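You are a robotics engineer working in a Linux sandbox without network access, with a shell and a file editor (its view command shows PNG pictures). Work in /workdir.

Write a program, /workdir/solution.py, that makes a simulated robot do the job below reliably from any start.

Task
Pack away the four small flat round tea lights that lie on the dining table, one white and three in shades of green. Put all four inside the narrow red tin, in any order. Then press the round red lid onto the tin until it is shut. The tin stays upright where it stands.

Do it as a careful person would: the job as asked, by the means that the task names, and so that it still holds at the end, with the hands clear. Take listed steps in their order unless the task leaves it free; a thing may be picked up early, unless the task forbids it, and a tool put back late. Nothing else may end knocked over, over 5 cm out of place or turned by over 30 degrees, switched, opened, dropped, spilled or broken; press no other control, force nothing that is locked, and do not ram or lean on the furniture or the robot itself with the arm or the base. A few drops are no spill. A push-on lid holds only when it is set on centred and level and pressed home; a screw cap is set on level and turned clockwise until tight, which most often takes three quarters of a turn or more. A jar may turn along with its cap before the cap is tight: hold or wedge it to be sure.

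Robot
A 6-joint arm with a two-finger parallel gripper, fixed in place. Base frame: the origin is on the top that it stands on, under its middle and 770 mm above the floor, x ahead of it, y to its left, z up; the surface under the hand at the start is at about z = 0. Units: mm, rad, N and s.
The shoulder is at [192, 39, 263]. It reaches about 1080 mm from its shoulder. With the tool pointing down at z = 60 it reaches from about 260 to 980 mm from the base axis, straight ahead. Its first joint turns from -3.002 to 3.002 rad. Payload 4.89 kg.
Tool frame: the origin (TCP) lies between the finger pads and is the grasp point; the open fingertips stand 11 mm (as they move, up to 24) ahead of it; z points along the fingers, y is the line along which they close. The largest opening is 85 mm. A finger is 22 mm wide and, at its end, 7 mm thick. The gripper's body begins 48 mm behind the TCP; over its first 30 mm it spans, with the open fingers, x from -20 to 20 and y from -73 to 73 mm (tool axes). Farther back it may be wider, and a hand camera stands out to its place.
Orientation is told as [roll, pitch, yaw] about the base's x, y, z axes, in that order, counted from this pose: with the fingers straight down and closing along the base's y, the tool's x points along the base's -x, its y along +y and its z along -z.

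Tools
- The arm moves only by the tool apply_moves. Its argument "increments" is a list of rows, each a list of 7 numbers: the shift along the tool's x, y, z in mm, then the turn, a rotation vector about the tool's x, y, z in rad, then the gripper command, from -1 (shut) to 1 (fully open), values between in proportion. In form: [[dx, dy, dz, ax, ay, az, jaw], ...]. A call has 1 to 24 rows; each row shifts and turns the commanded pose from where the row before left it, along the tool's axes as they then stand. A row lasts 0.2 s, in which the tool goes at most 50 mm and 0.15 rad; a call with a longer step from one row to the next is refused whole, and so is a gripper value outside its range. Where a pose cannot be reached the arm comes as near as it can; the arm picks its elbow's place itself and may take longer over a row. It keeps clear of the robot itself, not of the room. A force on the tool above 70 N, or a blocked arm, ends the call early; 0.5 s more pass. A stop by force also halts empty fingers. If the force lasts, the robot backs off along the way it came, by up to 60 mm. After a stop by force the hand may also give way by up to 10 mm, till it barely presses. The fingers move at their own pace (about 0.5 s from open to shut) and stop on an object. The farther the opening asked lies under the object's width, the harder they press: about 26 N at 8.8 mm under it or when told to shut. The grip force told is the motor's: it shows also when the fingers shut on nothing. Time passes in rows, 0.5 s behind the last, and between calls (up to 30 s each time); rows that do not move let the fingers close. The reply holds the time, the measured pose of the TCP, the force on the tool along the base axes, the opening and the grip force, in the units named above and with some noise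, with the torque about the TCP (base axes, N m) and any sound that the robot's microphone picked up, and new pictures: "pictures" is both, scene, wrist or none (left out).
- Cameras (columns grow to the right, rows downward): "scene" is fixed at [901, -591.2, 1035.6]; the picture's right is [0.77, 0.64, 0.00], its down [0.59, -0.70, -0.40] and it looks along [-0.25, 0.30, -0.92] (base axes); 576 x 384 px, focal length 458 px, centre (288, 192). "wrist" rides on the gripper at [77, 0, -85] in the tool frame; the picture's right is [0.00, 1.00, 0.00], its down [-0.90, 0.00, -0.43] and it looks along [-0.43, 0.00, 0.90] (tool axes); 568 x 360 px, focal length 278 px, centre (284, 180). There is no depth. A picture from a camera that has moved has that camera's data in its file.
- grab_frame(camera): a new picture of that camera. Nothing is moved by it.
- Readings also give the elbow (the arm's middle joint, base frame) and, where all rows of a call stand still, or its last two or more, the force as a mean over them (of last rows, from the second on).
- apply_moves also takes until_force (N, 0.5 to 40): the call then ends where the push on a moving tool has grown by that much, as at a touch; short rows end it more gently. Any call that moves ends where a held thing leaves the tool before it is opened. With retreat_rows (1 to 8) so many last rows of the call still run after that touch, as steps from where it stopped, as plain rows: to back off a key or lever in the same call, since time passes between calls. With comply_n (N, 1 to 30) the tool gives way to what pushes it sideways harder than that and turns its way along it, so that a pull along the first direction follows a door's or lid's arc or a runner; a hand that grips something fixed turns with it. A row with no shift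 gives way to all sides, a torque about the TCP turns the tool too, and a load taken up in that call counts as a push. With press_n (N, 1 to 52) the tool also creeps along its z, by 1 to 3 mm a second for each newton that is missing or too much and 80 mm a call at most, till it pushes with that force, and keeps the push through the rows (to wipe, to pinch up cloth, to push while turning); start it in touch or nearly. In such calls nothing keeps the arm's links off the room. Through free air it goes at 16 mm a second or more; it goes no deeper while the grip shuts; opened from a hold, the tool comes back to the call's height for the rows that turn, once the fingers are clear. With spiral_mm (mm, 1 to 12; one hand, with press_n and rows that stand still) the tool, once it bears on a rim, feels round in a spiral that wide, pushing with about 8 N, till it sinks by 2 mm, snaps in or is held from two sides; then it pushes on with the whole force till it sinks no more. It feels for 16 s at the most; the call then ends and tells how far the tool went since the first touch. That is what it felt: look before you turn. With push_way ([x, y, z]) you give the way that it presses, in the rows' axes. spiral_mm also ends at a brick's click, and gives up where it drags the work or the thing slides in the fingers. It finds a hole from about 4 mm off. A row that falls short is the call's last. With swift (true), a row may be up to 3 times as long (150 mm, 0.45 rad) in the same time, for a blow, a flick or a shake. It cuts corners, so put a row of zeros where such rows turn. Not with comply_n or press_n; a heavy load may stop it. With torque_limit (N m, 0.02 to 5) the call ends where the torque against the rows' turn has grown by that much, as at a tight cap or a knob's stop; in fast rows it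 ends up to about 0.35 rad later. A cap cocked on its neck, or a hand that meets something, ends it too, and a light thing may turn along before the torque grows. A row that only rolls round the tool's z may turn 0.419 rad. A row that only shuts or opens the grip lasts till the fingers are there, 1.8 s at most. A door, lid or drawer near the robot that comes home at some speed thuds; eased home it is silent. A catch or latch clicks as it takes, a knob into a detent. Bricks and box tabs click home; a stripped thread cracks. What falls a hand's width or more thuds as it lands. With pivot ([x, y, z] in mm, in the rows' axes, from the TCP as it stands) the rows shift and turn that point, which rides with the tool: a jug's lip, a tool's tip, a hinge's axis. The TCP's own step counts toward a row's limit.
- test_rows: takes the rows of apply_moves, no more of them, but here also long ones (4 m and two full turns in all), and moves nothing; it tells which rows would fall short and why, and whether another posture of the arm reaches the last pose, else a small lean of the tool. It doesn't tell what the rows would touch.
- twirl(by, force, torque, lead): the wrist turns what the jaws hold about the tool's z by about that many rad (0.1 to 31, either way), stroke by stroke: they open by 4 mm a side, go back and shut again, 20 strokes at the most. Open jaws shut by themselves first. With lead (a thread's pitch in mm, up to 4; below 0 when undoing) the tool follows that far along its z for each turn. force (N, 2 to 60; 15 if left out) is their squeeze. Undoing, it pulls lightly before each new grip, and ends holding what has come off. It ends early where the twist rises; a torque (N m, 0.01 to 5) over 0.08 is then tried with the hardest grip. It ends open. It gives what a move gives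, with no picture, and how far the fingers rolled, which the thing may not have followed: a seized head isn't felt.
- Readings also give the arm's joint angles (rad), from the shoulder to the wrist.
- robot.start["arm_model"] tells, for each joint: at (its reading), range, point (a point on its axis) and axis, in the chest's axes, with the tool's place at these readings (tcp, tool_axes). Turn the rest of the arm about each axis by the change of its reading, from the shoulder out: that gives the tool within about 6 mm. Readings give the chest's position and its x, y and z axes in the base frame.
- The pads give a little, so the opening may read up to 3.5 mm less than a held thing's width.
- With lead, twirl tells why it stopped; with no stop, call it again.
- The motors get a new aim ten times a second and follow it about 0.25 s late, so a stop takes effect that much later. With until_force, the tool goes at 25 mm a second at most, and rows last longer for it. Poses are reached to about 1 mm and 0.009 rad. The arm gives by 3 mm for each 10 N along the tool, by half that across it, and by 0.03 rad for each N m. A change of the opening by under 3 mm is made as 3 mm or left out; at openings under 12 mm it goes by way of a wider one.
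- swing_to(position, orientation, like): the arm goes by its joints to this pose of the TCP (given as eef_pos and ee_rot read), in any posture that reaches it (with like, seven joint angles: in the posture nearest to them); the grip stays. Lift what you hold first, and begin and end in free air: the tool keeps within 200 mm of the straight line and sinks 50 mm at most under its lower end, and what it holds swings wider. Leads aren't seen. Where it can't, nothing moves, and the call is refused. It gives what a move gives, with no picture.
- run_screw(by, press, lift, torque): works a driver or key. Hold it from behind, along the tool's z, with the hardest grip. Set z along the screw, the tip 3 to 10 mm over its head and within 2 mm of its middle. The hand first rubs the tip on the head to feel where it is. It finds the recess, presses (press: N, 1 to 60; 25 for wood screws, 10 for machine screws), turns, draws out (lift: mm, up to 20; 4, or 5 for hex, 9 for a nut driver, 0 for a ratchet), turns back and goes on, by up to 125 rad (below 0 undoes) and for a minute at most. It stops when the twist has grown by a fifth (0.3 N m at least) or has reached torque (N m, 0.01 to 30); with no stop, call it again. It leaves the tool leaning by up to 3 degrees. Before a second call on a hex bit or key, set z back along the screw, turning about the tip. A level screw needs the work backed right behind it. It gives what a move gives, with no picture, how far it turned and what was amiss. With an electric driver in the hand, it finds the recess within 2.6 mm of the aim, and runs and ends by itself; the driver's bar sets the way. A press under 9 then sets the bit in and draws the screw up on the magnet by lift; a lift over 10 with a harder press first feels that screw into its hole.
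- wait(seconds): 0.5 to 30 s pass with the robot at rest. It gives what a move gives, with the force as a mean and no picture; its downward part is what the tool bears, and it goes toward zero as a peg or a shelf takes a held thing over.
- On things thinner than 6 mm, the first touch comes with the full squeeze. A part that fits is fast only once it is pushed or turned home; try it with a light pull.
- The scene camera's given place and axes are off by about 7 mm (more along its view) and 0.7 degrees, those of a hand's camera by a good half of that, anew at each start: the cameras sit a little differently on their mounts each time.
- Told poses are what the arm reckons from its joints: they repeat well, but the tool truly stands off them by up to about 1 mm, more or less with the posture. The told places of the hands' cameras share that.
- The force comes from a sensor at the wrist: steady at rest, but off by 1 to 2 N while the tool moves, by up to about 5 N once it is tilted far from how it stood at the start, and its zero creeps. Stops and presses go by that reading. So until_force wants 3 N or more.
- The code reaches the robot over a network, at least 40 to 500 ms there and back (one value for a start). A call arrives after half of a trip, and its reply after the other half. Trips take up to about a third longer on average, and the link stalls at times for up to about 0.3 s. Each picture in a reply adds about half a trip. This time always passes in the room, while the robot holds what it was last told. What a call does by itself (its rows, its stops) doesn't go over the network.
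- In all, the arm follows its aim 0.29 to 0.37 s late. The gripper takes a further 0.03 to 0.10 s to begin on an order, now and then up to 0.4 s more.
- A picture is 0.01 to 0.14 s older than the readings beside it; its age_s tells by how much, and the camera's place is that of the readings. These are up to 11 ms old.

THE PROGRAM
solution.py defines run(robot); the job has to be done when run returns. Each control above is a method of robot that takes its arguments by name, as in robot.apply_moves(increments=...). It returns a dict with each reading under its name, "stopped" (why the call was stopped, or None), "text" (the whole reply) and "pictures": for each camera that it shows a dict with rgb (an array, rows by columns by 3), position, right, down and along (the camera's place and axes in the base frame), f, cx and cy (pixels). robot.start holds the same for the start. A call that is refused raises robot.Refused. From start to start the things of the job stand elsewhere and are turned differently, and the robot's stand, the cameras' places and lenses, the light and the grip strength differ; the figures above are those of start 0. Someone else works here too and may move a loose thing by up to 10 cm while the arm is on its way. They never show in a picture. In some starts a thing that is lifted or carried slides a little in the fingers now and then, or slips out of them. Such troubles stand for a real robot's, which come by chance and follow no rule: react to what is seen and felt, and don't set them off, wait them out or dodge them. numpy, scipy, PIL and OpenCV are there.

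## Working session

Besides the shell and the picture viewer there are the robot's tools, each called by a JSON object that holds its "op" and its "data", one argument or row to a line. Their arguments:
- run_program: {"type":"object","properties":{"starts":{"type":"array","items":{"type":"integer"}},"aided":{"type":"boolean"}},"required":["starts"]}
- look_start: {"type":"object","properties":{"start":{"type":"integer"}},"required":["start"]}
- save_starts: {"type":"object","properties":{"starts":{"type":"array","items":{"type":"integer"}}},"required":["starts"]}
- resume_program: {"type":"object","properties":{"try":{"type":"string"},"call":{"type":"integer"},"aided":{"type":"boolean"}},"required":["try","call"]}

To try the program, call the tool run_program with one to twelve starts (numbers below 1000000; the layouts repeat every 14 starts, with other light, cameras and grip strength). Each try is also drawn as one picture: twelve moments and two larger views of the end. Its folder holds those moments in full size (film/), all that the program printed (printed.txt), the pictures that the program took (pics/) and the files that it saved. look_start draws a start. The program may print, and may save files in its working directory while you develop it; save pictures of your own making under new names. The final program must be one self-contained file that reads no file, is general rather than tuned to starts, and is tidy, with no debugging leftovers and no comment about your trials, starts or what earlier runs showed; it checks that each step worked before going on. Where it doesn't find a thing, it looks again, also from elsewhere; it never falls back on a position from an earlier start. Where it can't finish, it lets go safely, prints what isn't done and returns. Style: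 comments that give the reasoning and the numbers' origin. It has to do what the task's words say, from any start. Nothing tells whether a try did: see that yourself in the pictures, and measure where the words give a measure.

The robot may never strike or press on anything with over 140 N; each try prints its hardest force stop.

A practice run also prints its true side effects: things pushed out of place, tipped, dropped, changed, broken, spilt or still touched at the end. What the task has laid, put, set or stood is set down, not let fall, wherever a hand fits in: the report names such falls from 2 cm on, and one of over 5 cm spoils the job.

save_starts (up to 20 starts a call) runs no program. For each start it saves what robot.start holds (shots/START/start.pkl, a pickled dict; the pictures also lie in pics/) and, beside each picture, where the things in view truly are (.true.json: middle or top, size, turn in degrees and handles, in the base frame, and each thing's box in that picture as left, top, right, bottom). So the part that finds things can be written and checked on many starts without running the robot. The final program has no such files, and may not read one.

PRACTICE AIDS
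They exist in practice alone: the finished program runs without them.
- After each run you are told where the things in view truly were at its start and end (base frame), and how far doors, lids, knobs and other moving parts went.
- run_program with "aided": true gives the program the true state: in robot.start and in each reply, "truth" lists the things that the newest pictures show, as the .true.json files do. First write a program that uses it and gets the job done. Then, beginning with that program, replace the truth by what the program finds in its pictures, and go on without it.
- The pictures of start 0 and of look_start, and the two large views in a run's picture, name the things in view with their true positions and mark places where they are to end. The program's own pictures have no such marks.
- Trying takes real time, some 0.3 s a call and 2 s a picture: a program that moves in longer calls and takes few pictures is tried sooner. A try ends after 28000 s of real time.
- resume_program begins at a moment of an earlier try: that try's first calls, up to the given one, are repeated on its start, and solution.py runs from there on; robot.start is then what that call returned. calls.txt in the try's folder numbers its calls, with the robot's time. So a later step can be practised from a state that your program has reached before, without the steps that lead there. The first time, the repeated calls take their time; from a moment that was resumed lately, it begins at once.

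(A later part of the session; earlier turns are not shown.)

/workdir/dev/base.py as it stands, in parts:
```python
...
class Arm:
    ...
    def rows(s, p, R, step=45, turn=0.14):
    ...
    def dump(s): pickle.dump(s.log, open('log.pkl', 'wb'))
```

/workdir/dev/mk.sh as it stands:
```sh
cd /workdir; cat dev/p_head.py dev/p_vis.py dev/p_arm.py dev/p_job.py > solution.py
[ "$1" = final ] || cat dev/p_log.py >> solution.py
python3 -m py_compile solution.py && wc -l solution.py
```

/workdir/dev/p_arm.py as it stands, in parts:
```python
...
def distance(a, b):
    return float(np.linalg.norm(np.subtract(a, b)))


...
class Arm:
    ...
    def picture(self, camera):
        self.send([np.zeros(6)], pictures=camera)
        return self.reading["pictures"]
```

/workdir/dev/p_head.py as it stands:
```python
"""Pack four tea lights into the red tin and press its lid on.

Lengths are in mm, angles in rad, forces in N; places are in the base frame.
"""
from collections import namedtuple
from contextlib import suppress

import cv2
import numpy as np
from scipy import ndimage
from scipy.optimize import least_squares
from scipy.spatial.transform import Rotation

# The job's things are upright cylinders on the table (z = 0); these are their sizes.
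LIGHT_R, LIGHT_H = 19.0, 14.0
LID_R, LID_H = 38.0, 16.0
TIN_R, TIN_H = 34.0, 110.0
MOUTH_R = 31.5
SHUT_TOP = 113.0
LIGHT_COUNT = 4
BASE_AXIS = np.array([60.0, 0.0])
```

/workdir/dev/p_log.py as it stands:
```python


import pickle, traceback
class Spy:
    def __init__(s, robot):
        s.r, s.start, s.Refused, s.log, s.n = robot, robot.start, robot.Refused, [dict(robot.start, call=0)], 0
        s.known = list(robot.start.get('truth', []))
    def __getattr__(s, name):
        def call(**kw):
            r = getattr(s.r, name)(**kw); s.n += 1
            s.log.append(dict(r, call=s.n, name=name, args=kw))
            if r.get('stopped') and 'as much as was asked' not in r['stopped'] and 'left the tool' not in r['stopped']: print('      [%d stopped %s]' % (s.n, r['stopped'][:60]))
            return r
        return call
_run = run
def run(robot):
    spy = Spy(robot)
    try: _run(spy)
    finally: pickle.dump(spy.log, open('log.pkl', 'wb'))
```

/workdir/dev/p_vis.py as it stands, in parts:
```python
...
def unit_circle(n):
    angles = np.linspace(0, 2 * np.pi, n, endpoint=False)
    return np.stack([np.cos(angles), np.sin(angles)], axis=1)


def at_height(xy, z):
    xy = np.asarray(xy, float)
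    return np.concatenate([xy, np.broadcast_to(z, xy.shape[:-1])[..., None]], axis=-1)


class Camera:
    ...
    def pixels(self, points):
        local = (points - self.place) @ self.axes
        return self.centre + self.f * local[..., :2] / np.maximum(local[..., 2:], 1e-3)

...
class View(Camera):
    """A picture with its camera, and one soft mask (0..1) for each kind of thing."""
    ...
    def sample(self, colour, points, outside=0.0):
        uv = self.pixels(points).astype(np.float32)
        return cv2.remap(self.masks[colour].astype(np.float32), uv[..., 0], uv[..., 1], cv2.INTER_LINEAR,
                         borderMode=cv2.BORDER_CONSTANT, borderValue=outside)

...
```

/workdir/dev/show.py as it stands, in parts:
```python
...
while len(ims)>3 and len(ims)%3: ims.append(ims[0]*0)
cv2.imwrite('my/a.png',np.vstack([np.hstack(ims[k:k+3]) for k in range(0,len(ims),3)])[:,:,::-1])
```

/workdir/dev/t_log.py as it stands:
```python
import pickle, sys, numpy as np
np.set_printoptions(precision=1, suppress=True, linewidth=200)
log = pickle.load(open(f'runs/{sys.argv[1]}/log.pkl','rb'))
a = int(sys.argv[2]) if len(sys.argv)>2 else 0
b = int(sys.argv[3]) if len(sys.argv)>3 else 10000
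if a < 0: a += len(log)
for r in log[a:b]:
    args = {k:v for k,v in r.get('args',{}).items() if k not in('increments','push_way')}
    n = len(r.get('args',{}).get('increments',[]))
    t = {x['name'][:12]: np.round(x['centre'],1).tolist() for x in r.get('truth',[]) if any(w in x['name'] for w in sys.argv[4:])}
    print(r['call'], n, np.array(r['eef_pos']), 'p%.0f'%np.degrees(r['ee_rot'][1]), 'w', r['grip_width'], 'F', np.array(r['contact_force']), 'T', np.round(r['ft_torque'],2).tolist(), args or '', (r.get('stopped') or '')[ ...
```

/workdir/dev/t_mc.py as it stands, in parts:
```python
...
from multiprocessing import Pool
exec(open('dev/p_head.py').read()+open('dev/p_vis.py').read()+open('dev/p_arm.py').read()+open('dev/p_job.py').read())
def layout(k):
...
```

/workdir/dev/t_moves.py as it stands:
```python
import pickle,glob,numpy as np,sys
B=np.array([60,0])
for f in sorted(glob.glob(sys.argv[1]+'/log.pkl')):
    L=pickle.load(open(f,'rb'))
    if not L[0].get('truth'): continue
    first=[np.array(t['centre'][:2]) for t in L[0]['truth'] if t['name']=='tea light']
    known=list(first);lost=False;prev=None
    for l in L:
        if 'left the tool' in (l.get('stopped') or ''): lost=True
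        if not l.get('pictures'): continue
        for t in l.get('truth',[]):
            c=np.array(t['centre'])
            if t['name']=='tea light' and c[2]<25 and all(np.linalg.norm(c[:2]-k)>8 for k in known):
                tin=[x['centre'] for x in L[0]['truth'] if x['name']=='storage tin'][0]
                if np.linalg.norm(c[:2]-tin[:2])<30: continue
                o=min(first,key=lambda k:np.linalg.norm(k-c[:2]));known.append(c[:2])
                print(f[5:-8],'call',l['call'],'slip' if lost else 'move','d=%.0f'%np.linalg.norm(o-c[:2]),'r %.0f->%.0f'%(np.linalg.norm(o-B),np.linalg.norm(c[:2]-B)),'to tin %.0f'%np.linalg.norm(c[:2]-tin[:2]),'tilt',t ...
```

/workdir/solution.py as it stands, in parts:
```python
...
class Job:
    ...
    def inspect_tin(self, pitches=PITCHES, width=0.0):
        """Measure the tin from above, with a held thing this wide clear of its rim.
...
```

{"op": "run_program", "data": {
  "starts": [30,31,32,33,34,35,37,38],
  "aided": true
}}

```text
start 30: the program ran to its end; ended at 238 s after 130 calls; force stops 0; side effects: none; picture: runs/019_start30/film.png
truly, at the start (base frame, mm): tea light middle [100.0, 573.0, 7.0], turned -166.0 degrees; storage tin middle [179.0, 698.0, 55.0], turned 162.0 degrees; tea light middle [291.0, 913.0, 7.0], turned -44.0 degrees; tea light middle [298.0, 814.0, 7.0], turned 134.0 degrees; tea light middle [389.0, 672.0, 7.0], turned -45.0 degrees
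truly, at the end (base frame, mm): storage tin middle [180.0, 699.0, 55.0], turned 162.0 degrees; storage tin lid middle [180.0, 699.0, 105.0], turned 153.0 degrees; salt dish middle [502.0, 926.0, 14.0], turned -45.0 degrees
DROP tea light 29 [([0.0, 2.0, 11.0], 0), ([1.0, -0.0, 25.0], 0), ([3.0, -29.0, 117.0], 0)] call 44
SLIP a tea light 30
search a tea light
A tea light slipped over the tin and is not on the table, so it is taken to be inside.
DROP storage tin lid 15 [([46.0, 131.0, 8.0], 180)] call 87
SLIP the lid 16
turn over True
lid 101.2 top 112.8 False pressed 110.8 True

start 31: the program ran to its end; ended at 287 s after 140 calls; force stops 0; side effects: none; picture: runs/019_start31/film.png
truly, at the start (base frame, mm): tea light middle [128.0, 853.0, 7.0], turned -78.0 degrees; storage tin middle [190.0, 689.0, 55.0], turned -139.0 degrees; tea light middle [214.0, 807.0, 7.0], turned 163.0 degrees; tea light middle [354.0, 884.0, 7.0], turned 150.0 degrees; tea light middle [389.0, 672.0, 7.0], turned -45.0 degrees
truly, at the end (base frame, mm): storage tin middle [189.0, 690.0, 55.0], turned -139.0 degrees; storage tin lid middle [189.0, 690.0, 105.0], turned -63.0 degrees; salt dish middle [502.0, 926.0, 14.0], turned -45.0 degrees
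DROP tea light 43 [([-0.0, -1.0, 25.0], 0), ([23.0, -47.0, 18.0], 136)] call 44
SLIP a tea light 44
search a tea light
stray [213. 641.  22.] 0.0 True
DROP storage tin lid 41 [([58.0, 170.0, 8.0], 180)] call 97
SLIP the lid 42
turn over True
lid 100.6 top 113.5 False pressed 111.9 True

start 32: the program ran to its end; ended at 329 s after 153 calls; force stops 0; side effects: none; picture: runs/019_start32/film.png
truly, at the start (base frame, mm): tea light middle [758.0, -35.0, 7.0], turned -145.0 degrees; storage tin middle [796.0, -331.0, 55.0], turned -118.0 degrees; tea light middle [1000.0, -239.0, 7.0], turned -46.0 degrees; tea light middle [979.0, -418.0, 7.0], turned 159.0 degrees; tea light middle [743.0, -459.0, 7.0], turned -135.0 degrees; cocoa mug middle [400.0, 371.0, 43.0], turned -135.0 degrees
truly, at the end (base frame, mm): storage tin middle [798.0, -331.0, 55.0], turned -118.0 degrees; storage tin lid middle [798.0, -331.0, 105.0], turned -152.0 degrees; salt dish middle [997.0, -573.0, 14.0], turned -135.0 degrees
DROP tea light 42 [([-2.0, 2.0, 25.0], 0), ([-57.0, 2.0, 7.0], 180)] call 44
SLIP a tea light 46
search a tea light
search a tea light
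search a tea light
search None
stray [ 737. -332.   14.] 0.0 True
DROP storage tin lid 58 [([96.0, -64.0, 8.0], 180)] call 109
SLIP the lid 58
turn over True
lid 100.5 top 113.9 False pressed 112.1 True

start 33: the program ran to its end; ended at 298 s after 151 calls; force stops 0; side effects: none; picture: runs/019_start33/film.png
truly, at the start (base frame, mm): tea light middle [297.0, -512.0, 7.0], turned -81.0 degrees; storage tin middle [435.0, -500.0, 55.0], turned -143.0 degrees; tea light middle [512.0, -632.0, 7.0], turned 55.0 degrees; tea light middle [402.0, -879.0, 7.0], turned -153.0 degrees; tea light middle [200.0, -750.0, 7.0], turned 180.0 degrees
truly, at the end (base frame, mm): storage tin middle [436.0, -502.0, 55.0], turned -143.0 degrees; storage tin lid middle [436.0, -502.0, 105.0], turned 170.0 degrees
DROP tea light 42 [([1.0, 0.0, 25.0], 0), ([-43.0, 31.0, 7.0], 180)] call 44
SLIP a tea light 42
moved late None
moved late None
moved late None
search None
stray [ 395. -477.   14.] 0.0 True
DROP storage tin lid 40 [([91.0, -182.0, 8.0], 180)] call 111
SLIP the lid 38
turn over True
lid 99.9 top 113.5 False pressed 111.5 True

start 34: the program ran to its end; ended at 244 s after 125 calls; force stops 0; side effects: none; picture: runs/019_start34/film.png
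truly, at the start (base frame, mm): tea light middle [886.0, 423.0, 7.0], turned 19.0 degrees; storage tin middle [751.0, 399.0, 55.0], turned -151.0 degrees; tea light middle [826.0, 514.0, 7.0], turned 49.0 degrees; tea light middle [951.0, 408.0, 7.0], turned -78.0 degrees; tea light middle [850.0, 200.0, 7.0], turned -90.0 degrees; storage tin lid middle [720.0, 180.0, 8.0], turned -90.0 degrees
truly, at the end (base frame, mm): storage tin middle [752.0, 399.0, 55.0], turned -151.0 degrees; storage tin lid middle [752.0, 399.0, 105.0], turned -67.0 degrees; salt dish middle [1110.0, 300.0, 14.0], turned -90.0 degrees
DROP tea light 22 [([10.0, 4.0, 39.0], 180), ([1.0, -1.0, 25.0], 0)] call 44
SLIP a tea light 24
search a tea light
A tea light slipped over the tin and is not on the table, so it is taken to be inside.
DROP storage tin lid 12 [([135.0, 8.0, 8.0], 180)] call 87
SLIP the lid 13
turn over True
lid 101.5 top 113.2 False pressed 111.5 True

start 35: the program ran to its end; ended at 357 s after 148 calls; force stops 0; side effects: none; picture: runs/019_start35/film.png
truly, at the start (base frame, mm): tea light middle [186.0, 581.0, 7.0], turned 101.0 degrees; storage tin middle [205.0, 764.0, 55.0], turned 81.0 degrees; tea light middle [214.0, 903.0, 7.0], turned -95.0 degrees; tea light middle [374.0, 812.0, 7.0], turned -9.0 degrees; tea light middle [389.0, 672.0, 7.0], turned -45.0 degrees; storage tin lid middle [311.0, 566.0, 8.0], turned -45.0 degrees
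truly, at the end (base frame, mm): storage tin middle [205.0, 765.0, 55.0], turned 81.0 degrees; storage tin lid middle [205.0, 765.0, 105.0], turned -59.0 degrees; salt dish middle [502.0, 926.0, 14.0], turned -45.0 degrees
DROP tea light 42 [([11.0, -3.0, 25.0], 0), ([5.0, -51.0, 7.0], 180), ([2.0, 0.0, 11.0], 0)] call 44
SLIP a tea light 42
search a tea light
search a tea light
search a tea light
search None
stray [210. 703.  14.] 0.0 True
DROP storage tin lid 55 [([11.0, 140.0, 8.0], 180)] call 109
SLIP the lid 55
turn over True
lid 100.6 top 112.8 False pressed 111.1 True

start 37: the program ran to its end; ended at 277 s after 137 calls; force stops 0; side effects: none; picture: runs/019_start37/film.png
truly, at the start (base frame, mm): tea light middle [758.0, 470.0, 7.0], turned 157.0 degrees; storage tin middle [818.0, 312.0, 55.0], turned 112.0 degrees; tea light middle [969.0, 456.0, 7.0], turned -35.0 degrees; tea light middle [847.0, 394.0, 7.0], turned -156.0 degrees; tea light middle [1000.0, 200.0, 7.0], turned -90.0 degrees; cocoa mug middle [170.0, 545.0, 43.0], turned -90.0 degrees; lid middle [50.0, 420.0, 98.0], turned 8.0 degrees; teaspoon middle [190.0, 460.0, 4.0], turned 0.0 degrees; honey jar middle [50.0, 420.0, 51.0], turned 8.0 degrees
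truly, at the end (base frame, mm): storage tin middle [819.0, 313.0, 55.0], turned 112.0 degrees; tea light middle [818.0, 312.0, 53.0], turned -39.0 degrees; tea light middle [826.0, 316.0, 39.0], turned 43.0 degrees; storage tin lid middle [1053.0, 403.0, 8.0], turned -52.0 degrees; salt dish middle [1260.0, 300.0, 14.0], turned -90.0 degrees
DROP tea light 25 [([-1.0, -1.0, 11.0], 0), ([2.0, -0.0, 25.0], 0), ([-14.0, -21.0, 117.0], 0)] call 44
SLIP a tea light 29
search a tea light
A tea light slipped over the tin and is not on the table, so it is taken to be inside.
DROP storage tin lid 32 [([234.0, 90.0, 8.0], 180)] call 89
SLIP the lid 32
turn over False
turn over False
turn over False
turn over False
turn over False
turn over False
turn over False
turn over False
turn over False
turn over False
turn over False
Not done: 4 of 4 tea lights are in the tin, and it is not known to be shut: the lid won't go on.

start 38: the program ran to its end; ended at 286 s after 150 calls; force stops 0; side effects: none; picture: runs/019_start38/film.png
truly, at the start (base frame, mm): tea light middle [897.0, -295.0, 7.0], turned -63.0 degrees; storage tin middle [621.0, -49.0, 55.0], turned -135.0 degrees; tea light middle [846.0, -332.0, 7.0], turned -27.0 degrees; tea light middle [858.0, -112.0, 7.0], turned -69.0 degrees; tea light middle [672.0, -389.0, 7.0], turned -135.0 degrees; storage tin lid middle [566.0, -311.0, 8.0], turned -135.0 degrees
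truly, at the end (base frame, mm): storage tin middle [621.0, -50.0, 55.0], turned -136.0 degrees; storage tin lid middle [621.0, -50.0, 105.0], turned 74.0 degrees
DROP tea light 35 [([-48.0, -33.0, 7.0], 180), ([1.0, -0.0, 25.0], 0)] call 45
SLIP a tea light 35
search a tea light
search a tea light
search a tea light
search None
stray [575. -92.  14.] 0.0 True
DROP storage tin lid 10 [([134.0, -32.0, 8.0], 180)] call 111
SLIP the lid 10
turn over True
lid 101.5 top 113.6 False pressed 111.8 True
```

```bash
cd /workdir && cat > dev/t_stack.py <<'EOF'
import pickle,glob,sys
exec(open('dev/p_head.py').read()+open('dev/p_vis.py').read()+open('dev/p_arm.py').read())
ims=[]
for r in sorted(glob.glob('runs/018*')+glob.glob('runs/019*')):
    L=pickle.load(open(r+'/log.pkl','rb'))
    tin=None
    for l in L:
        T=l.get('truth',[])
        t=[x for x in T if x['name']=='storage tin']
        if t: tin=np.array(t[0]['centre'][:2])
        if 'wrist' in (l.get('pictures') or {}) and tin is not None and l['call']>25 and 25<distance(l['eef_pos'][:2],tin)<45 and 150<l['eef_pos'][2]<175:
            v=View(l['pictures']['wrist'])
            u=v.pixels(at_height(tin,100.)).round().astype(int)
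            crop=v.picture['rgb'][max(u[1]-75,0):u[1]+75,u[0]-75:u[0]+75]; m=(v.masks['wax']*255).astype('u1')[max(u[1]-75,0):u[1]+75,u[0]-75:u[0]+75]
            ims.append(np.vstack([cv2.resize(crop,(190,190)),cv2.resize(m,(190,190))[...,None].repeat(3,2)]))
            print(r,l['call'],[(x['centre'][2],x['tilt']) for x in T if x['name']=='tea light' and distance(x['centre'][:2],tin)<40])
            break
while len(ims)%7: ims.append(ims[0]*0)
cv2.imwrite('my/a.png',np.vstack([np.hstack(ims[k:k+7]) for k in range(0,len(ims),7)])[:,:,::-1])
EOF
python3 dev/t_stack.py
```

```text
runs/018_start40 60 [(25.0, 0), (53.0, 0), (39.0, 0), (11.0, 0)]
runs/018_start42 64 [(53.0, 0), (39.0, 0), (11.0, 0), (25.0, 0)]
runs/018_start43 58 [(53.0, 0), (11.0, 0), (25.0, 0), (39.0, 0)]
runs/018_start45 59 [(25.0, 0), (39.0, 0), (53.0, 0), (11.0, 0)]
runs/018_start46 58 [(25.0, 0), (39.0, 0), (53.0, 0)]
runs/018_start49 67 [(53.0, 0), (39.0, 0), (25.0, 0)]
runs/018_start50 66 [(11.0, 0), (53.0, 0), (39.0, 0), (25.0, 0)]
runs/018_start51 58 [(11.0, 0), (53.0, 0), (25.0, 0), (39.0, 0)]
runs/018_start52 75 [(53.0, 0), (39.0, 0), (11.0, 0), (25.0, 0)]
runs/018_start54 58 [(25.0, 0), (53.0, 0), (39.0, 0)]
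runs/018_start55 60 [(25.0, 0), (39.0, 0), (53.0, 0), (11.0, 0)]
runs/018_start56 58 [(53.0, 0), (25.0, 0), (11.0, 0), (39.0, 0)]
runs/019_start30 75 [(39.0, 0), (25.0, 0), (53.0, 177)]
runs/019_start31 85 [(25.0, 0), (53.0, 180), (39.0, 0), (11.0, 0)]
runs/019_start32 97 [(25.0, 0), (53.0, 180), (39.0, 0), (11.0, 0)]
runs/019_start33 99 [(25.0, 0), (39.0, 0), (53.0, 180)]
runs/019_start34 75 [(39.0, 180), (25.0, 0), (53.0, 0)]
runs/019_start35 97 [(25.0, 0), (39.0, 0), (53.0, 180), (11.0, 0)]
runs/019_start37 77 [(11.0, 0), (53.0, 0), (39.0, 180)]
runs/019_start38 99 [(53.0, 180), (11.0, 0)]
```

View /workdir/my/a.png

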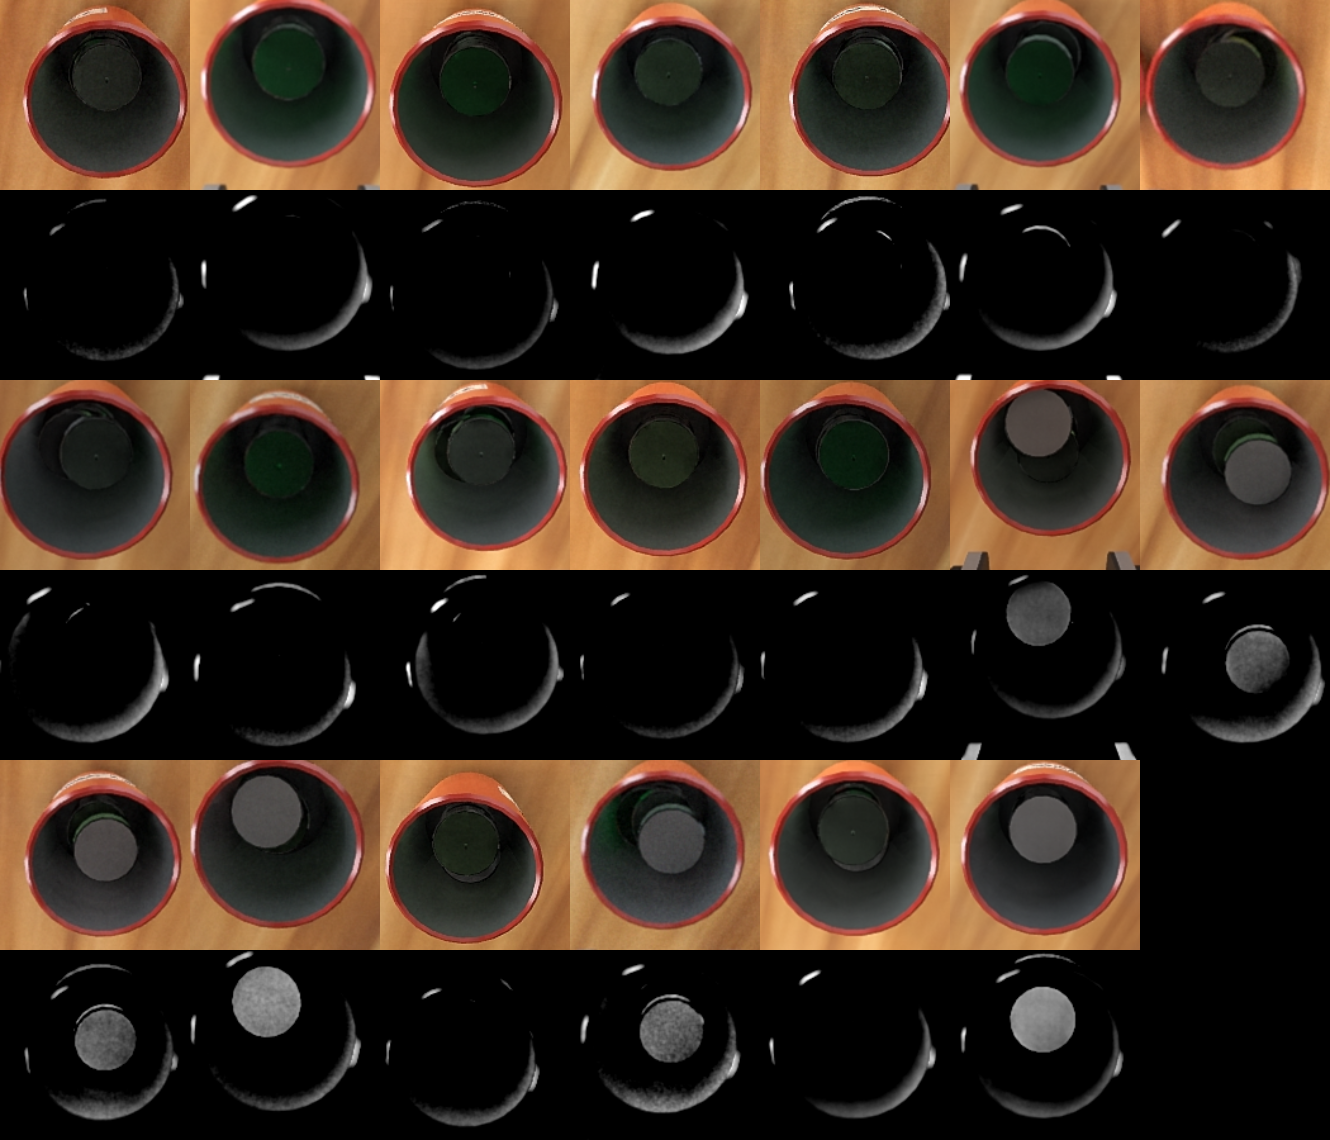

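```bash
cd /workdir && cat > dev/x_count.py <<'EOF'
_put, _pack = Job.put_in_tin, Job.pack_lights
_shots = []
def _shot(self):
    self.inspect_tin()
    _shots.append((self.packed, self.arm.reading['pictures']['wrist'], self.table.mount, self.table.tin, [(t['centre'], t['tilt']) for t in self.arm.reading['truth'] if t['name'] == 'tea light' and distance(t['centre'][:2], self.table.tin) < 35]))
    pickle.dump(_shots, open('stack.pkl', 'wb'))
def put(self): _put(self); _shot(self)
def pack(self): _shot(self); _pack(self)
Job.put_in_tin, Job.pack_lights = put, pack
EOF
sh dev/mk.sh && cat dev/x_count.py >> solution.py
```

```text
904 solution.py
```

{"op": "run_program", "data": {
  "starts": [57,58,59,60,61,62,63,64,65,66,67,68],
  "aided": true
}}

```text
start 57: the program ran to its end; ended at 197 s after 93 calls; force stops 0; side effects: none; picture: runs/020_start57/film.png
truly, at the start (base frame, mm): tea light middle [1015.0, 390.0, 7.0], turned 141.0 degrees; storage tin middle [836.0, 339.0, 55.0], turned -90.0 degrees; tea light middle [712.0, 430.0, 7.0], turned 117.0 degrees; tea light middle [845.0, 452.0, 7.0], turned 111.0 degrees; tea light middle [950.0, 200.0, 7.0], turned -90.0 degrees
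truly, at the end (base frame, mm): storage tin middle [837.0, 339.0, 55.0], turned -90.0 degrees; storage tin lid middle [837.0, 339.0, 105.0], turned -105.0 degrees; salt dish middle [1210.0, 300.0, 14.0], turned -90.0 degrees
moved late None
lid 101.3 top 113.3 False pressed 111.1 True

start 58: the program ran to its end; ended at 187 s after 106 calls; force stops 0; side effects: none; picture: runs/020_start58/film.png
truly, at the start (base frame, mm): tea light middle [100.0, 573.0, 7.0], turned -166.0 degrees; storage tin middle [179.0, 698.0, 55.0], turned 162.0 degrees; tea light middle [291.0, 913.0, 7.0], turned -44.0 degrees; tea light middle [298.0, 814.0, 7.0], turned 134.0 degrees; tea light middle [389.0, 672.0, 7.0], turned -45.0 degrees; storage tin lid middle [311.0, 566.0, 8.0], turned -45.0 degrees
truly, at the end (base frame, mm): storage tin middle [179.0, 699.0, 55.0], turned 162.0 degrees; storage tin lid middle [179.0, 699.0, 105.0], turned -31.0 degrees
SLIP a tea light 135
moved late None
lid 100.0 top 113.1 False pressed 111.4 True

start 59: the program ran to its end; ended at 182 s after 87 calls; force stops 0; side effects: none; picture: runs/020_start59/film.png
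truly, at the start (base frame, mm): tea light middle [128.0, 853.0, 7.0], turned -78.0 degrees; storage tin middle [190.0, 689.0, 55.0], turned -139.0 degrees; tea light middle [214.0, 807.0, 7.0], turned 163.0 degrees; tea light middle [354.0, 884.0, 7.0], turned 150.0 degrees; tea light middle [389.0, 672.0, 7.0], turned -45.0 degrees; teaspoon middle [-368.0, 283.0, 4.0], turned 45.0 degrees; cocoa mug middle [-442.0, 329.0, 43.0], turned -45.0 degrees
truly, at the end (base frame, mm): storage tin middle [190.0, 689.0, 55.0], turned -139.0 degrees; storage tin lid middle [190.0, 689.0, 105.0], turned -32.0 degrees; salt dish middle [502.0, 926.0, 14.0], turned -45.0 degrees
lid 103.2 top 113.3 False pressed 111.4 True

start 60: the program ran to its end; ended at 177 s after 94 calls; force stops 0; side effects: none; picture: runs/020_start60/film.png
truly, at the start (base frame, mm): tea light middle [758.0, -35.0, 7.0], turned -145.0 degrees; storage tin middle [796.0, -331.0, 55.0], turned -118.0 degrees; tea light middle [1000.0, -239.0, 7.0], turned -46.0 degrees; tea light middle [979.0, -418.0, 7.0], turned 159.0 degrees; tea light middle [743.0, -459.0, 7.0], turned -135.0 degrees
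truly, at the end (base frame, mm): storage tin middle [797.0, -331.0, 55.0], turned -118.0 degrees; storage tin lid middle [797.0, -331.0, 105.0], turned -125.0 degrees
moved late None
lid 101.5 top 113.7 False pressed 111.8 True

start 61: the program ran to its end; ended at 168 s after 87 calls; force stops 0; side effects: none; picture: runs/020_start61/film.png
truly, at the start (base frame, mm): tea light middle [297.0, -512.0, 7.0], turned -81.0 degrees; storage tin middle [435.0, -500.0, 55.0], turned -143.0 degrees; tea light middle [512.0, -632.0, 7.0], turned 55.0 degrees; tea light middle [402.0, -879.0, 7.0], turned -153.0 degrees; tea light middle [200.0, -750.0, 7.0], turned 180.0 degrees
truly, at the end (base frame, mm): storage tin middle [435.0, -501.0, 55.0], turned -143.0 degrees; storage tin lid middle [435.0, -501.0, 105.0], turned -156.0 degrees
lid 101.4 top 113.6 False pressed 111.9 True

start 62: the program ran to its end; ended at 161 s after 89 calls; force stops 0; side effects: none; picture: runs/020_start62/film.png
truly, at the start (base frame, mm): tea light middle [886.0, 423.0, 7.0], turned 19.0 degrees; storage tin middle [751.0, 399.0, 55.0], turned -151.0 degrees; tea light middle [826.0, 514.0, 7.0], turned 49.0 degrees; tea light middle [951.0, 408.0, 7.0], turned -78.0 degrees; tea light middle [850.0, 200.0, 7.0], turned -90.0 degrees
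truly, at the end (base frame, mm): storage tin middle [752.0, 399.0, 55.0], turned -151.0 degrees; storage tin lid middle [752.0, 399.0, 105.0], turned -75.0 degrees; salt dish middle [1110.0, 300.0, 14.0], turned -90.0 degrees
lid 100.8 top 114.0 False pressed 111.9 True

start 63: the program ran to its end; ended at 172 s after 94 calls; force stops 0; side effects: none; picture: runs/020_start63/film.png
truly, at the start (base frame, mm): tea light middle [186.0, 581.0, 7.0], turned 101.0 degrees; storage tin middle [205.0, 764.0, 55.0], turned 81.0 degrees; tea light middle [214.0, 903.0, 7.0], turned -95.0 degrees; tea light middle [374.0, 812.0, 7.0], turned -9.0 degrees; tea light middle [389.0, 672.0, 7.0], turned -45.0 degrees
truly, at the end (base frame, mm): storage tin middle [205.0, 764.0, 55.0], turned 81.0 degrees; storage tin lid middle [205.0, 764.0, 105.0], turned -30.0 degrees; salt dish middle [502.0, 926.0, 14.0], turned -45.0 degrees
moved late None
lid 100.9 top 113.8 False pressed 111.8 True

start 64: the program ran to its end; ended at 433 s after 192 calls; force stops 0; side effects: none; picture: runs/020_start64/film.png
truly, at the start (base frame, mm): tea light middle [830.0, 461.0, 7.0], turned 32.0 degrees; storage tin middle [906.0, 226.0, 55.0], turned 85.0 degrees; tea light middle [1092.0, 207.0, 7.0], turned -5.0 degrees; tea light middle [1028.0, 228.0, 7.0], turned -122.0 degrees; tea light middle [1050.0, 150.0, 7.0], turned -90.0 degrees
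truly, at the end (base frame, mm): storage tin middle [906.0, 226.0, 55.0], turned 85.0 degrees; tea light middle [1178.0, 210.0, 7.0], turned -7.0 degrees; tea light middle [907.0, 227.0, 39.0], turned -126.0 degrees; tea light middle [903.0, 221.0, 25.0], turned -90.0 degrees; storage tin lid middle [920.0, 130.0, 8.0], turned -90.0 degrees
moved late None
no grasp [1177.  208.]
search None
stray [1176.  207.   14.] 0.0 False
no grasp [1177.  208.]
no grasp [1177.  208.]
search None
stray [1176.  207.   14.] 0.0 False
no grasp [1177.  208.]
no grasp [1177.  208.]
search None
stray [1176.  207.   14.] 0.0 False
no grasp [1177.  208.]
no grasp [1177.  208.]
search None
stray [1176.  207.   14.] 0.0 False
no grasp [1178.  208.]
no grasp [1177.  208.]
search None
stray [1176.  207.   14.] 0.0 False
no grasp [1177.  208.]
no grasp [1177.  208.]
search None
stray [1176.  207.   14.] 0.0 False
no grasp [1177.  208.]
no grasp [1177.  208.]
search None
stray [1176.  207.   14.] 0.0 False
Not done: 3 of 4 tea lights are in the tin, and it is not known to be shut: a tea light can't be taken.

start 65: the program ran to its end; ended at 198 s after 87 calls; force stops 0; side effects: none; picture: runs/020_start65/film.png
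truly, at the start (base frame, mm): tea light middle [758.0, 470.0, 7.0], turned 157.0 degrees; storage tin middle [818.0, 312.0, 55.0], turned 112.0 degrees; tea light middle [969.0, 456.0, 7.0], turned -35.0 degrees; tea light middle [847.0, 394.0, 7.0], turned -156.0 degrees; tea light middle [1000.0, 200.0, 7.0], turned -90.0 degrees
truly, at the end (base frame, mm): storage tin middle [819.0, 312.0, 55.0], turned 112.0 degrees; storage tin lid middle [819.0, 312.0, 105.0], turned -81.0 degrees
lid 100.9 top 114.0 False pressed 111.9 True

start 66: the program ran to its end; ended at 178 s after 89 calls; force stops 0; side effects: none; picture: runs/020_start66/film.png
truly, at the start (base frame, mm): tea light middle [897.0, -295.0, 7.0], turned -63.0 degrees; storage tin middle [621.0, -49.0, 55.0], turned -135.0 degrees; tea light middle [846.0, -332.0, 7.0], turned -27.0 degrees; tea light middle [858.0, -112.0, 7.0], turned -69.0 degrees; tea light middle [672.0, -389.0, 7.0], turned -135.0 degrees; storage tin lid middle [566.0, -311.0, 8.0], turned -135.0 degrees
truly, at the end (base frame, mm): storage tin middle [621.0, -50.0, 55.0], turned -135.0 degrees; storage tin lid middle [621.0, -50.0, 105.0], turned -110.0 degrees
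lid 101.0 top 113.3 False pressed 111.4 True

start 67: the program ran to its end; ended at 171 s after 87 calls; force stops 0; side effects: none; picture: runs/020_start67/film.png
truly, at the start (base frame, mm): tea light middle [85.0, 791.0, 7.0], turned 79.0 degrees; storage tin middle [223.0, 692.0, 55.0], turned -174.0 degrees; tea light middle [311.0, 884.0, 7.0], turned 32.0 degrees; tea light middle [157.0, 584.0, 7.0], turned -64.0 degrees; tea light middle [389.0, 672.0, 7.0], turned -45.0 degrees; storage tin lid middle [311.0, 566.0, 8.0], turned -45.0 degrees
truly, at the end (base frame, mm): storage tin middle [223.0, 693.0, 55.0], turned -174.0 degrees; storage tin lid middle [223.0, 693.0, 105.0], turned -36.0 degrees; salt dish middle [502.0, 926.0, 14.0], turned -45.0 degrees
lid 101.7 top 113.3 False pressed 111.4 True

start 68: the program ran to its end; ended at 164 s after 87 calls; force stops 0; side effects: none; picture: runs/020_start68/film.png
truly, at the start (base frame, mm): tea light middle [370.0, -607.0, 7.0], turned 19.0 degrees; storage tin middle [320.0, -514.0, 55.0], turned -117.0 degrees; tea light middle [442.0, -952.0, 7.0], turned -97.0 degrees; tea light middle [368.0, -972.0, 7.0], turned 174.0 degrees; tea light middle [200.0, -850.0, 7.0], turned 180.0 degrees
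truly, at the end (base frame, mm): storage tin middle [320.0, -515.0, 55.0], turned -117.0 degrees; storage tin lid middle [320.0, -515.0, 105.0], turned -165.0 degrees
lid 100.9 top 113.5 False pressed 111.5 True
```

```bash
cd /workdir && cat > dev/t_count.py <<'EOF'
import pickle,glob,sys,time
exec(open('dev/p_head.py').read()+open('dev/p_vis.py').read()+open('dev/p_arm.py').read())
np.set_printoptions(precision=2, suppress=True, linewidth=220)
def scores(v,tin,d=0.7,clip=0.12):
    rgb = cv2.GaussianBlur(v.picture["rgb"].astype(np.float32), (0, 0), 0.6) + 4
    v.masks['log']=np.log(rgb[...,1])
    out=[]
    spokes=unit_circle(60)
    c=tin+np.stack(np.mgrid[-13:13.1:0.5,-13:13.1:0.5],-1).reshape(-1,2)
    for k in range(0,6):
        z=4+14*k
        a,b=[v.sample('log',at_height(c[:,None]+(R+s)*spokes,z)) for s in (-d,d)]
        out.append(np.minimum(np.abs(a-b),clip).mean(1).max()/clip)
    return np.array(out)
for R in (18.6,19.0,19.4):
  ok=0;n=0;rows=[]
  for f in sorted(glob.glob('runs/020*/stack.pkl')):
    for packed,pic,mount,tin,T in pickle.load(open(f,'rb')):
        s=scores(View(pic,mount),tin)
        rows.append((packed,s,f[9:16]))
  print(R)
  for k in range(5):
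    print(k,[int(s.argmax()) for p,s,_ in rows if p==k], np.array([s.max() for p,s,_ in rows if p==k]))
EOF
python3 dev/t_count.py; python3 dev/t_moves.py | tail -30
```

```text
18.6
0 [5, 5, 5, 5, 5, 5, 5, 5, 5, 5, 5, 5] [0.89 0.9  0.96 0.93 0.95 0.91 0.94 0.95 0.97 0.9  0.93 0.91]
1 [2, 1, 5, 2, 1, 2, 1, 1, 2, 1, 2, 1] [0.97 0.97 0.94 0.96 0.98 0.97 0.95 0.97 0.98 0.98 1.   0.95]
2 [5, 5, 2, 2, 2, 4, 2, 2, 5, 2, 2, 4] [0.96 0.95 0.98 0.99 0.98 0.97 0.97 0.92 0.98 0.97 0.97 0.98]
3 [3, 3, 3, 3, 3, 5, 3, 3, 3, 3, 3, 3] [0.97 0.97 0.97 0.96 0.97 0.88 0.98 0.95 0.95 0.93 0.97 1.  ]
4 [4, 4, 4, 4, 4, 4, 4, 4, 4, 4, 4] [0.99 0.98 1.   0.98 1.   0.99 1.   0.98 1.   1.   1.  ]
19.0
0 [5, 5, 5, 5, 5, 5, 5, 5, 5, 5, 5, 5] [0.92 0.89 0.96 0.96 0.95 0.92 0.94 0.96 0.96 0.92 0.94 0.91]
1 [1, 1, 4, 1, 1, 1, 1, 1, 4, 1, 1, 1] [0.99 1.   0.93 0.97 1.   0.98 0.97 0.99 0.97 1.   1.   0.98]
2 [2, 2, 2, 2, 2, 4, 2, 2, 2, 2, 2, 1] [0.99 0.96 0.97 1.   1.   0.96 0.98 0.93 0.97 0.97 0.97 0.96]
3 [3, 3, 3, 3, 3, 3, 3, 3, 3, 3, 3, 3] [0.98 0.99 0.97 1.   0.96 0.94 1.   0.96 0.93 0.98 1.   0.99]
4 [4, 4, 4, 4, 3, 4, 4, 4, 4, 4, 4] [0.99 0.95 1.   1.   1.   0.99 1.   0.97 1.   1.   1.  ]
19.4
0 [5, 5, 5, 5, 5, 5, 5, 5, 5, 5, 5, 5] [0.92 0.91 0.97 0.95 0.95 0.95 0.95 0.95 0.94 0.93 0.93 0.93]
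1 [1, 1, 1, 1, 1, 1, 1, 1, 1, 1, 1, 0] [0.98 0.99 0.94 0.96 0.98 0.97 0.99 0.99 0.99 0.98 1.   0.98]
2 [2, 5, 1, 2, 2, 2, 2, 2, 2, 1, 2, 1] [0.99 0.97 0.97 0.98 0.99 0.95 0.99 0.89 0.97 0.97 0.98 0.98]
3 [2, 3, 3, 3, 2, 3, 3, 3, 3, 2, 3, 3] [0.95 0.97 0.96 0.95 0.95 0.95 0.97 0.96 0.93 0.92 1.   0.98]
4 [4, 4, 4, 3, 3, 4, 3, 3, 4, 4, 4] [0.98 0.98 1.   1.   1.   0.98 1.   0.98 1.   1.   0.97]Traceback (most recent call last):
  File "/workdir/dev/t_moves.py", line 3, in <module>
    for f in sorted(glob.glob(sys.argv[1]+'/log.pkl')):
                              ~~~~~~~~^^^
IndexError: list index out of range
```

```bash
cd /workdir && cat > dev/t_count.py <<'EOF'
import pickle,glob,sys,time
exec(open('dev/p_head.py').read()+open('dev/p_vis.py').read()+open('dev/p_arm.py').read())
np.set_printoptions(precision=2, suppress=True, linewidth=220)
data=[(p,View(pic,m),tin) for f in sorted(glob.glob('runs/020*/stack.pkl')) for p,pic,m,tin,T in pickle.load(open(f,'rb'))]
for p,v,tin in data:
    rgb = cv2.GaussianBlur(v.picture["rgb"].astype(np.float32), (0, 0), 0.6) + 4
    v.masks['log']=np.log(rgb[...,1]); v.masks['sum']=np.log(rgb.sum(2))
spokes=unit_circle(60)
off=np.stack(np.mgrid[-13:13.1:0.5,-13:13.1:0.5],-1).reshape(-1,2); off=off[np.hypot(*off.T)<13]
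def scores(v,tin,R,d,clip,ch,mode):
    out=[]
    for k in range(0,5):
        z=4+14*k
        a,b=[v.sample(ch,at_height((tin+off)[:,None]+(R+s)*spokes,z)) for s in (-d,d)]
        x=np.clip((a-b)/clip,-1,1)
        out.append((x if mode=='s' else np.abs(x)).mean(1).max())
    return np.array(out)
for ch,mode,R,d,clip in [('log','s',19,.7,.12),('log','s',19,.7,.3),('log','s',19.3,.7,.3),('log','s',19,.5,.3),('sum','s',19,.7,.3),('log','a',19,.7,.3),('log','s',19,.7,1),('log','s',18.7,.7,.3)]:
    S=[(p,scores(v,tin,R,d,clip,ch,mode)) for p,v,tin in data]
    print(ch,mode,R,d,clip,' '.join(''.join(str(s.argmax()) for p,s in S if p==k) for k in range(5)), 'max0 %.2f'%max(s.max() for p,s in S if p==0),'min %.2f'%min(s.max() for p,s in S if p), 'margin', np.sort([s[p]/np.delete(s,p).max() for p,s in S if p])[:5])
EOF
python3 dev/t_count.py; cat dev/t_moves.py
```

```text
log s 19 0.7 0.12 444344434444 111111111111 222222212222 333333333333 44443444444 max0 0.75 min 0.72 margin [0.83 0.98 1.   1.02 1.02]
log s 19 0.7 0.3 444444444444 111111111111 222222212222 333333333333 44444444444 max0 0.38 min 0.54 margin [0.96 1.02 1.08 1.1  1.11]
log s 19.3 0.7 0.3 444444444444 111111111111 222222212222 333333333333 44433444444 max0 0.39 min 0.53 margin [0.82 0.93 0.99 1.01 1.01]
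log s 19 0.5 0.3 444444444444 111111111111 222222222222 333333333333 44444444444 max0 0.31 min 0.51 margin [1.01 1.12 1.14 1.18 1.2 ]
sum s 19 0.7 0.3 444444444444 111111111111 232222212222 333334333333 44444444444 max0 0.35 min 0.47 margin [0.95 0.95 0.96 1.   1.01]
log a 19 0.7 0.3 444444444444 114111114111 222224222222 333333333333 44444444444 max0 0.55 min 0.72 margin [0.92 0.97 0.99 1.02 1.02]
log s 19 0.7 1 434434344444 111111111111 222222222222 333333333333 44444444444 max0 0.17 min 0.27 margin [1.04 1.06 1.08 1.11 1.14]
log s 18.7 0.7 0.3 444444444444 112212122121 232233222222 333333333333 44444444444 max0 0.37 min 0.60 margin [0.74 0.83 0.83 0.88 0.9 ]
import pickle,glob,numpy as np,sys
B=np.array([60,0])
for f in sorted(glob.glob(sys.argv[1]+'/log.pkl')):
    L=pickle.load(open(f,'rb'))
    if not L[0].get('truth'): continue
    first=[np.array(t['centre'][:2]) for t in L[0]['truth'] if t['name']=='tea light']
    known=list(first);lost=False;prev=None
    for l in L:
        if 'left the tool' in (l.get('stopped') or ''): lost=True
        if not l.get('pictures'): continue
        for t in l.get('truth',[]):
            c=np.array(t['centre'])
            if t['name']=='tea light' and c[2]<25 and all(np.linalg.norm(c[:2]-k)>8 for k in known):
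                tin=[x['centre'] for x in L[0]['truth'] if x['name']=='storage tin'][0]
                if np.linalg.norm(c[:2]-tin[:2])<30: continue
                o=min(first,key=lambda k:np.linalg.norm(k-c[:2]));known.append(c[:2])
                print(f[5:-8],'call',l['call'],'slip' if lost else 'move','d=%.0f'%np.linalg.norm(o-c[:2]),'r %.0f->%.0f'%(np.linalg.norm(o-B),np.linalg.norm(c[:2]-B)),'to tin %.0f'%np.linalg.norm(c[:2]-tin[:2]),'tilt',t['tilt'],c[2]);lost=False
```

```bash
cd /workdir && python3 dev/t_moves.py 'runs/0[12][01238]*' | grep -v "d=[0-9] " | cut -c1-90; python3 dev/t_log.py 020_start64 30 60 tea | grep -n "" | cut -c1-150 | tail -14
```

```text
010_start2 call 14 move d=99 r 574->478 to tin 233 tilt 0 7.0
010_start3 call 14 move d=52 r 748->731 to tin 149 tilt 0 7.0
011_start11 call 14 move d=84 r 791->755 to tin 86 tilt 0 7.0
011_start16 call 29 move d=49 r 942->902 to tin 198 tilt 0 7.0
011_start19 call 33 slip d=121 r 763->699 to tin 222 tilt 0 7.0
011_start19 call 50 move d=71 r 777->728 to tin 108 tilt 0 7.0
011_start21 call 14 move d=86 r 748->740 to tin 121 tilt 0 7.0
013_start23 call 28 move d=61 r 880->908 to tin 89 tilt 0 7.0
013_start24 call 40 move d=79 r 887->921 to tin 379 tilt 0 7.0
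013_start26 call 53 move d=61 r 1026->1028 to tin 452 tilt 0 7.0
013_start27 call 42 move d=64 r 892->939 to tin 92 tilt 0 7.0
013_start28 call 59 slip d=33 r 1030->1023 to tin 241 tilt 0 7.0
013_start47 call 14 move d=78 r 564->564 to tin 215 tilt 0 7.0
013_start53 call 40 move d=81 r 592->660 to tin 106 tilt 0 7.0
018_start42 call 25 move d=92 r 755->699 to tin 87 tilt 0 7.0
018_start49 call 25 move d=99 r 595->549 to tin 257 tilt 0 7.0
018_start50 call 25 move d=94 r 1001->955 to tin 194 tilt 0 7.0
018_start52 call 25 move d=86 r 725->753 to tin 423 tilt 0 7.0
018_start52 call 49 slip d=105 r 806->734 to tin 196 tilt 0 7.0
020_start57 call 16 move d=58 r 781->820 to tin 189 tilt 0 7.0
020_start58 call 53 slip d=76 r 942->889 to tin 181 tilt 0 7.0
020_start60 call 16 move d=61 r 699->759 to tin 288 tilt 0 7.0
020_start63 call 16 move d=74 r 748->712 to tin 272 tilt 0 7.0
020_start64 call 57 move d=86 r 1053->1138 to tin 272 tilt 0 7.0
17:46 1 [1021.6  223.3   27.6] p-20 w 38.1 F [0.3 0.7 0.7] T [-0.1, 0.12, 0.04]    {'tea light': [903.0, 221.0, 25.0]}
18:47 9 [900.7 221.6 155.7] p-20 w 38.1 F [ 0.5 -0.3  0.1] T [0.02, 0.13, 0.08]    {'tea light': [903.0, 221.0, 25.0]}
19:48 1 [900.8 221.6 155.5] p-20 w 38.1 F [ 0.6 -0.2  0.2] T [0.0, 0.15, 0.09] {'pictures': 'wrist'}   {'tea light': [903.0, 221.0, 25.0]}
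20:49 8 [900.3 222.3 136.6] p-20 w 38.1 F [-0.7  0.   0.7] T [-0.02, -0.02, 0.04] {'until_force': 4.0}   {'tea light': [903.0, 221.0, 25.0]}
21:50 1 [900.3 222.3 136.6] p-20 w 44.5 F [-0.5 -0.2  0.7] T [0.0, 0.0, 0.06]    {'tea light': [903.0, 221.0, 25.0]}
22:51 5 [934.6 241.7 165. ] p-0 w 44.5 F [-0.1  0.7  0.6] T [-0.1, 0.01, -0.01]    {'tea light': [903.0, 221.0, 25.0]}
23:52 1 [934.6 241.5 164.8] p-0 w 44.5 F [0.  0.4 0.7] T [-0.05, 0.02, -0.01] {'pictures': 'wrist'}   {'tea light': [903.0, 221.0, 25.0]}
24:53 24 [1069.1  221.9  165.2] p39 w 56.3 F [ 0.3 -0.4  0.4] T [0.02, 0.12, 0.1]    {'tea light': [903.0, 221.0, 25.0]}
25:54 2 [1082.8  201.8  164.9] p40 w 56.3 F [0.6 0.5 0.2] T [-0.05, 0.15, 0.03]    {'tea light': [903.0, 221.0, 25.0]}
26:55 1 [1082.8  202.   165.1] p40 w 56.3 F [0.5 0.7 0.1] T [-0.08, 0.14, 0.01] {'pictures': 'wrist'}   {'tea light': [903.0, 221.0, 25.0]}
27:56 5 [1083.4  202.4   58.1] p45 w 56.3 F [ 0.1 -0.4  0.5] T [0.03, 0.13, 0.12]    {'tea light': [903.0, 221.0, 25.0]}
28:57 1 [1083.4  202.4   58.2] p45 w 56.3 F [ 0.2 -0.5  0.5] T [0.04, 0.14, 0.13] {'pictures': 'wrist'}   {'tea light': [903.0, 221.0, 25.0]}
29:58 5 [1081.9  202.7  164.6] p45 w 56.3 F [ 0.3 -0.4 -0.4] T [0.08, 0.08, 0.09]    {'tea light': [903.0, 221.0, 25.0]}
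30:59 1 [1081.9  202.6  164.6] p45 w 56.3 F [ 0.3 -0.6 -0.3] T [0.08, 0.08, 0.11] {'pictures': 'wrist'}   {'tea light': [903.0, 221.0, 25.0]}
```

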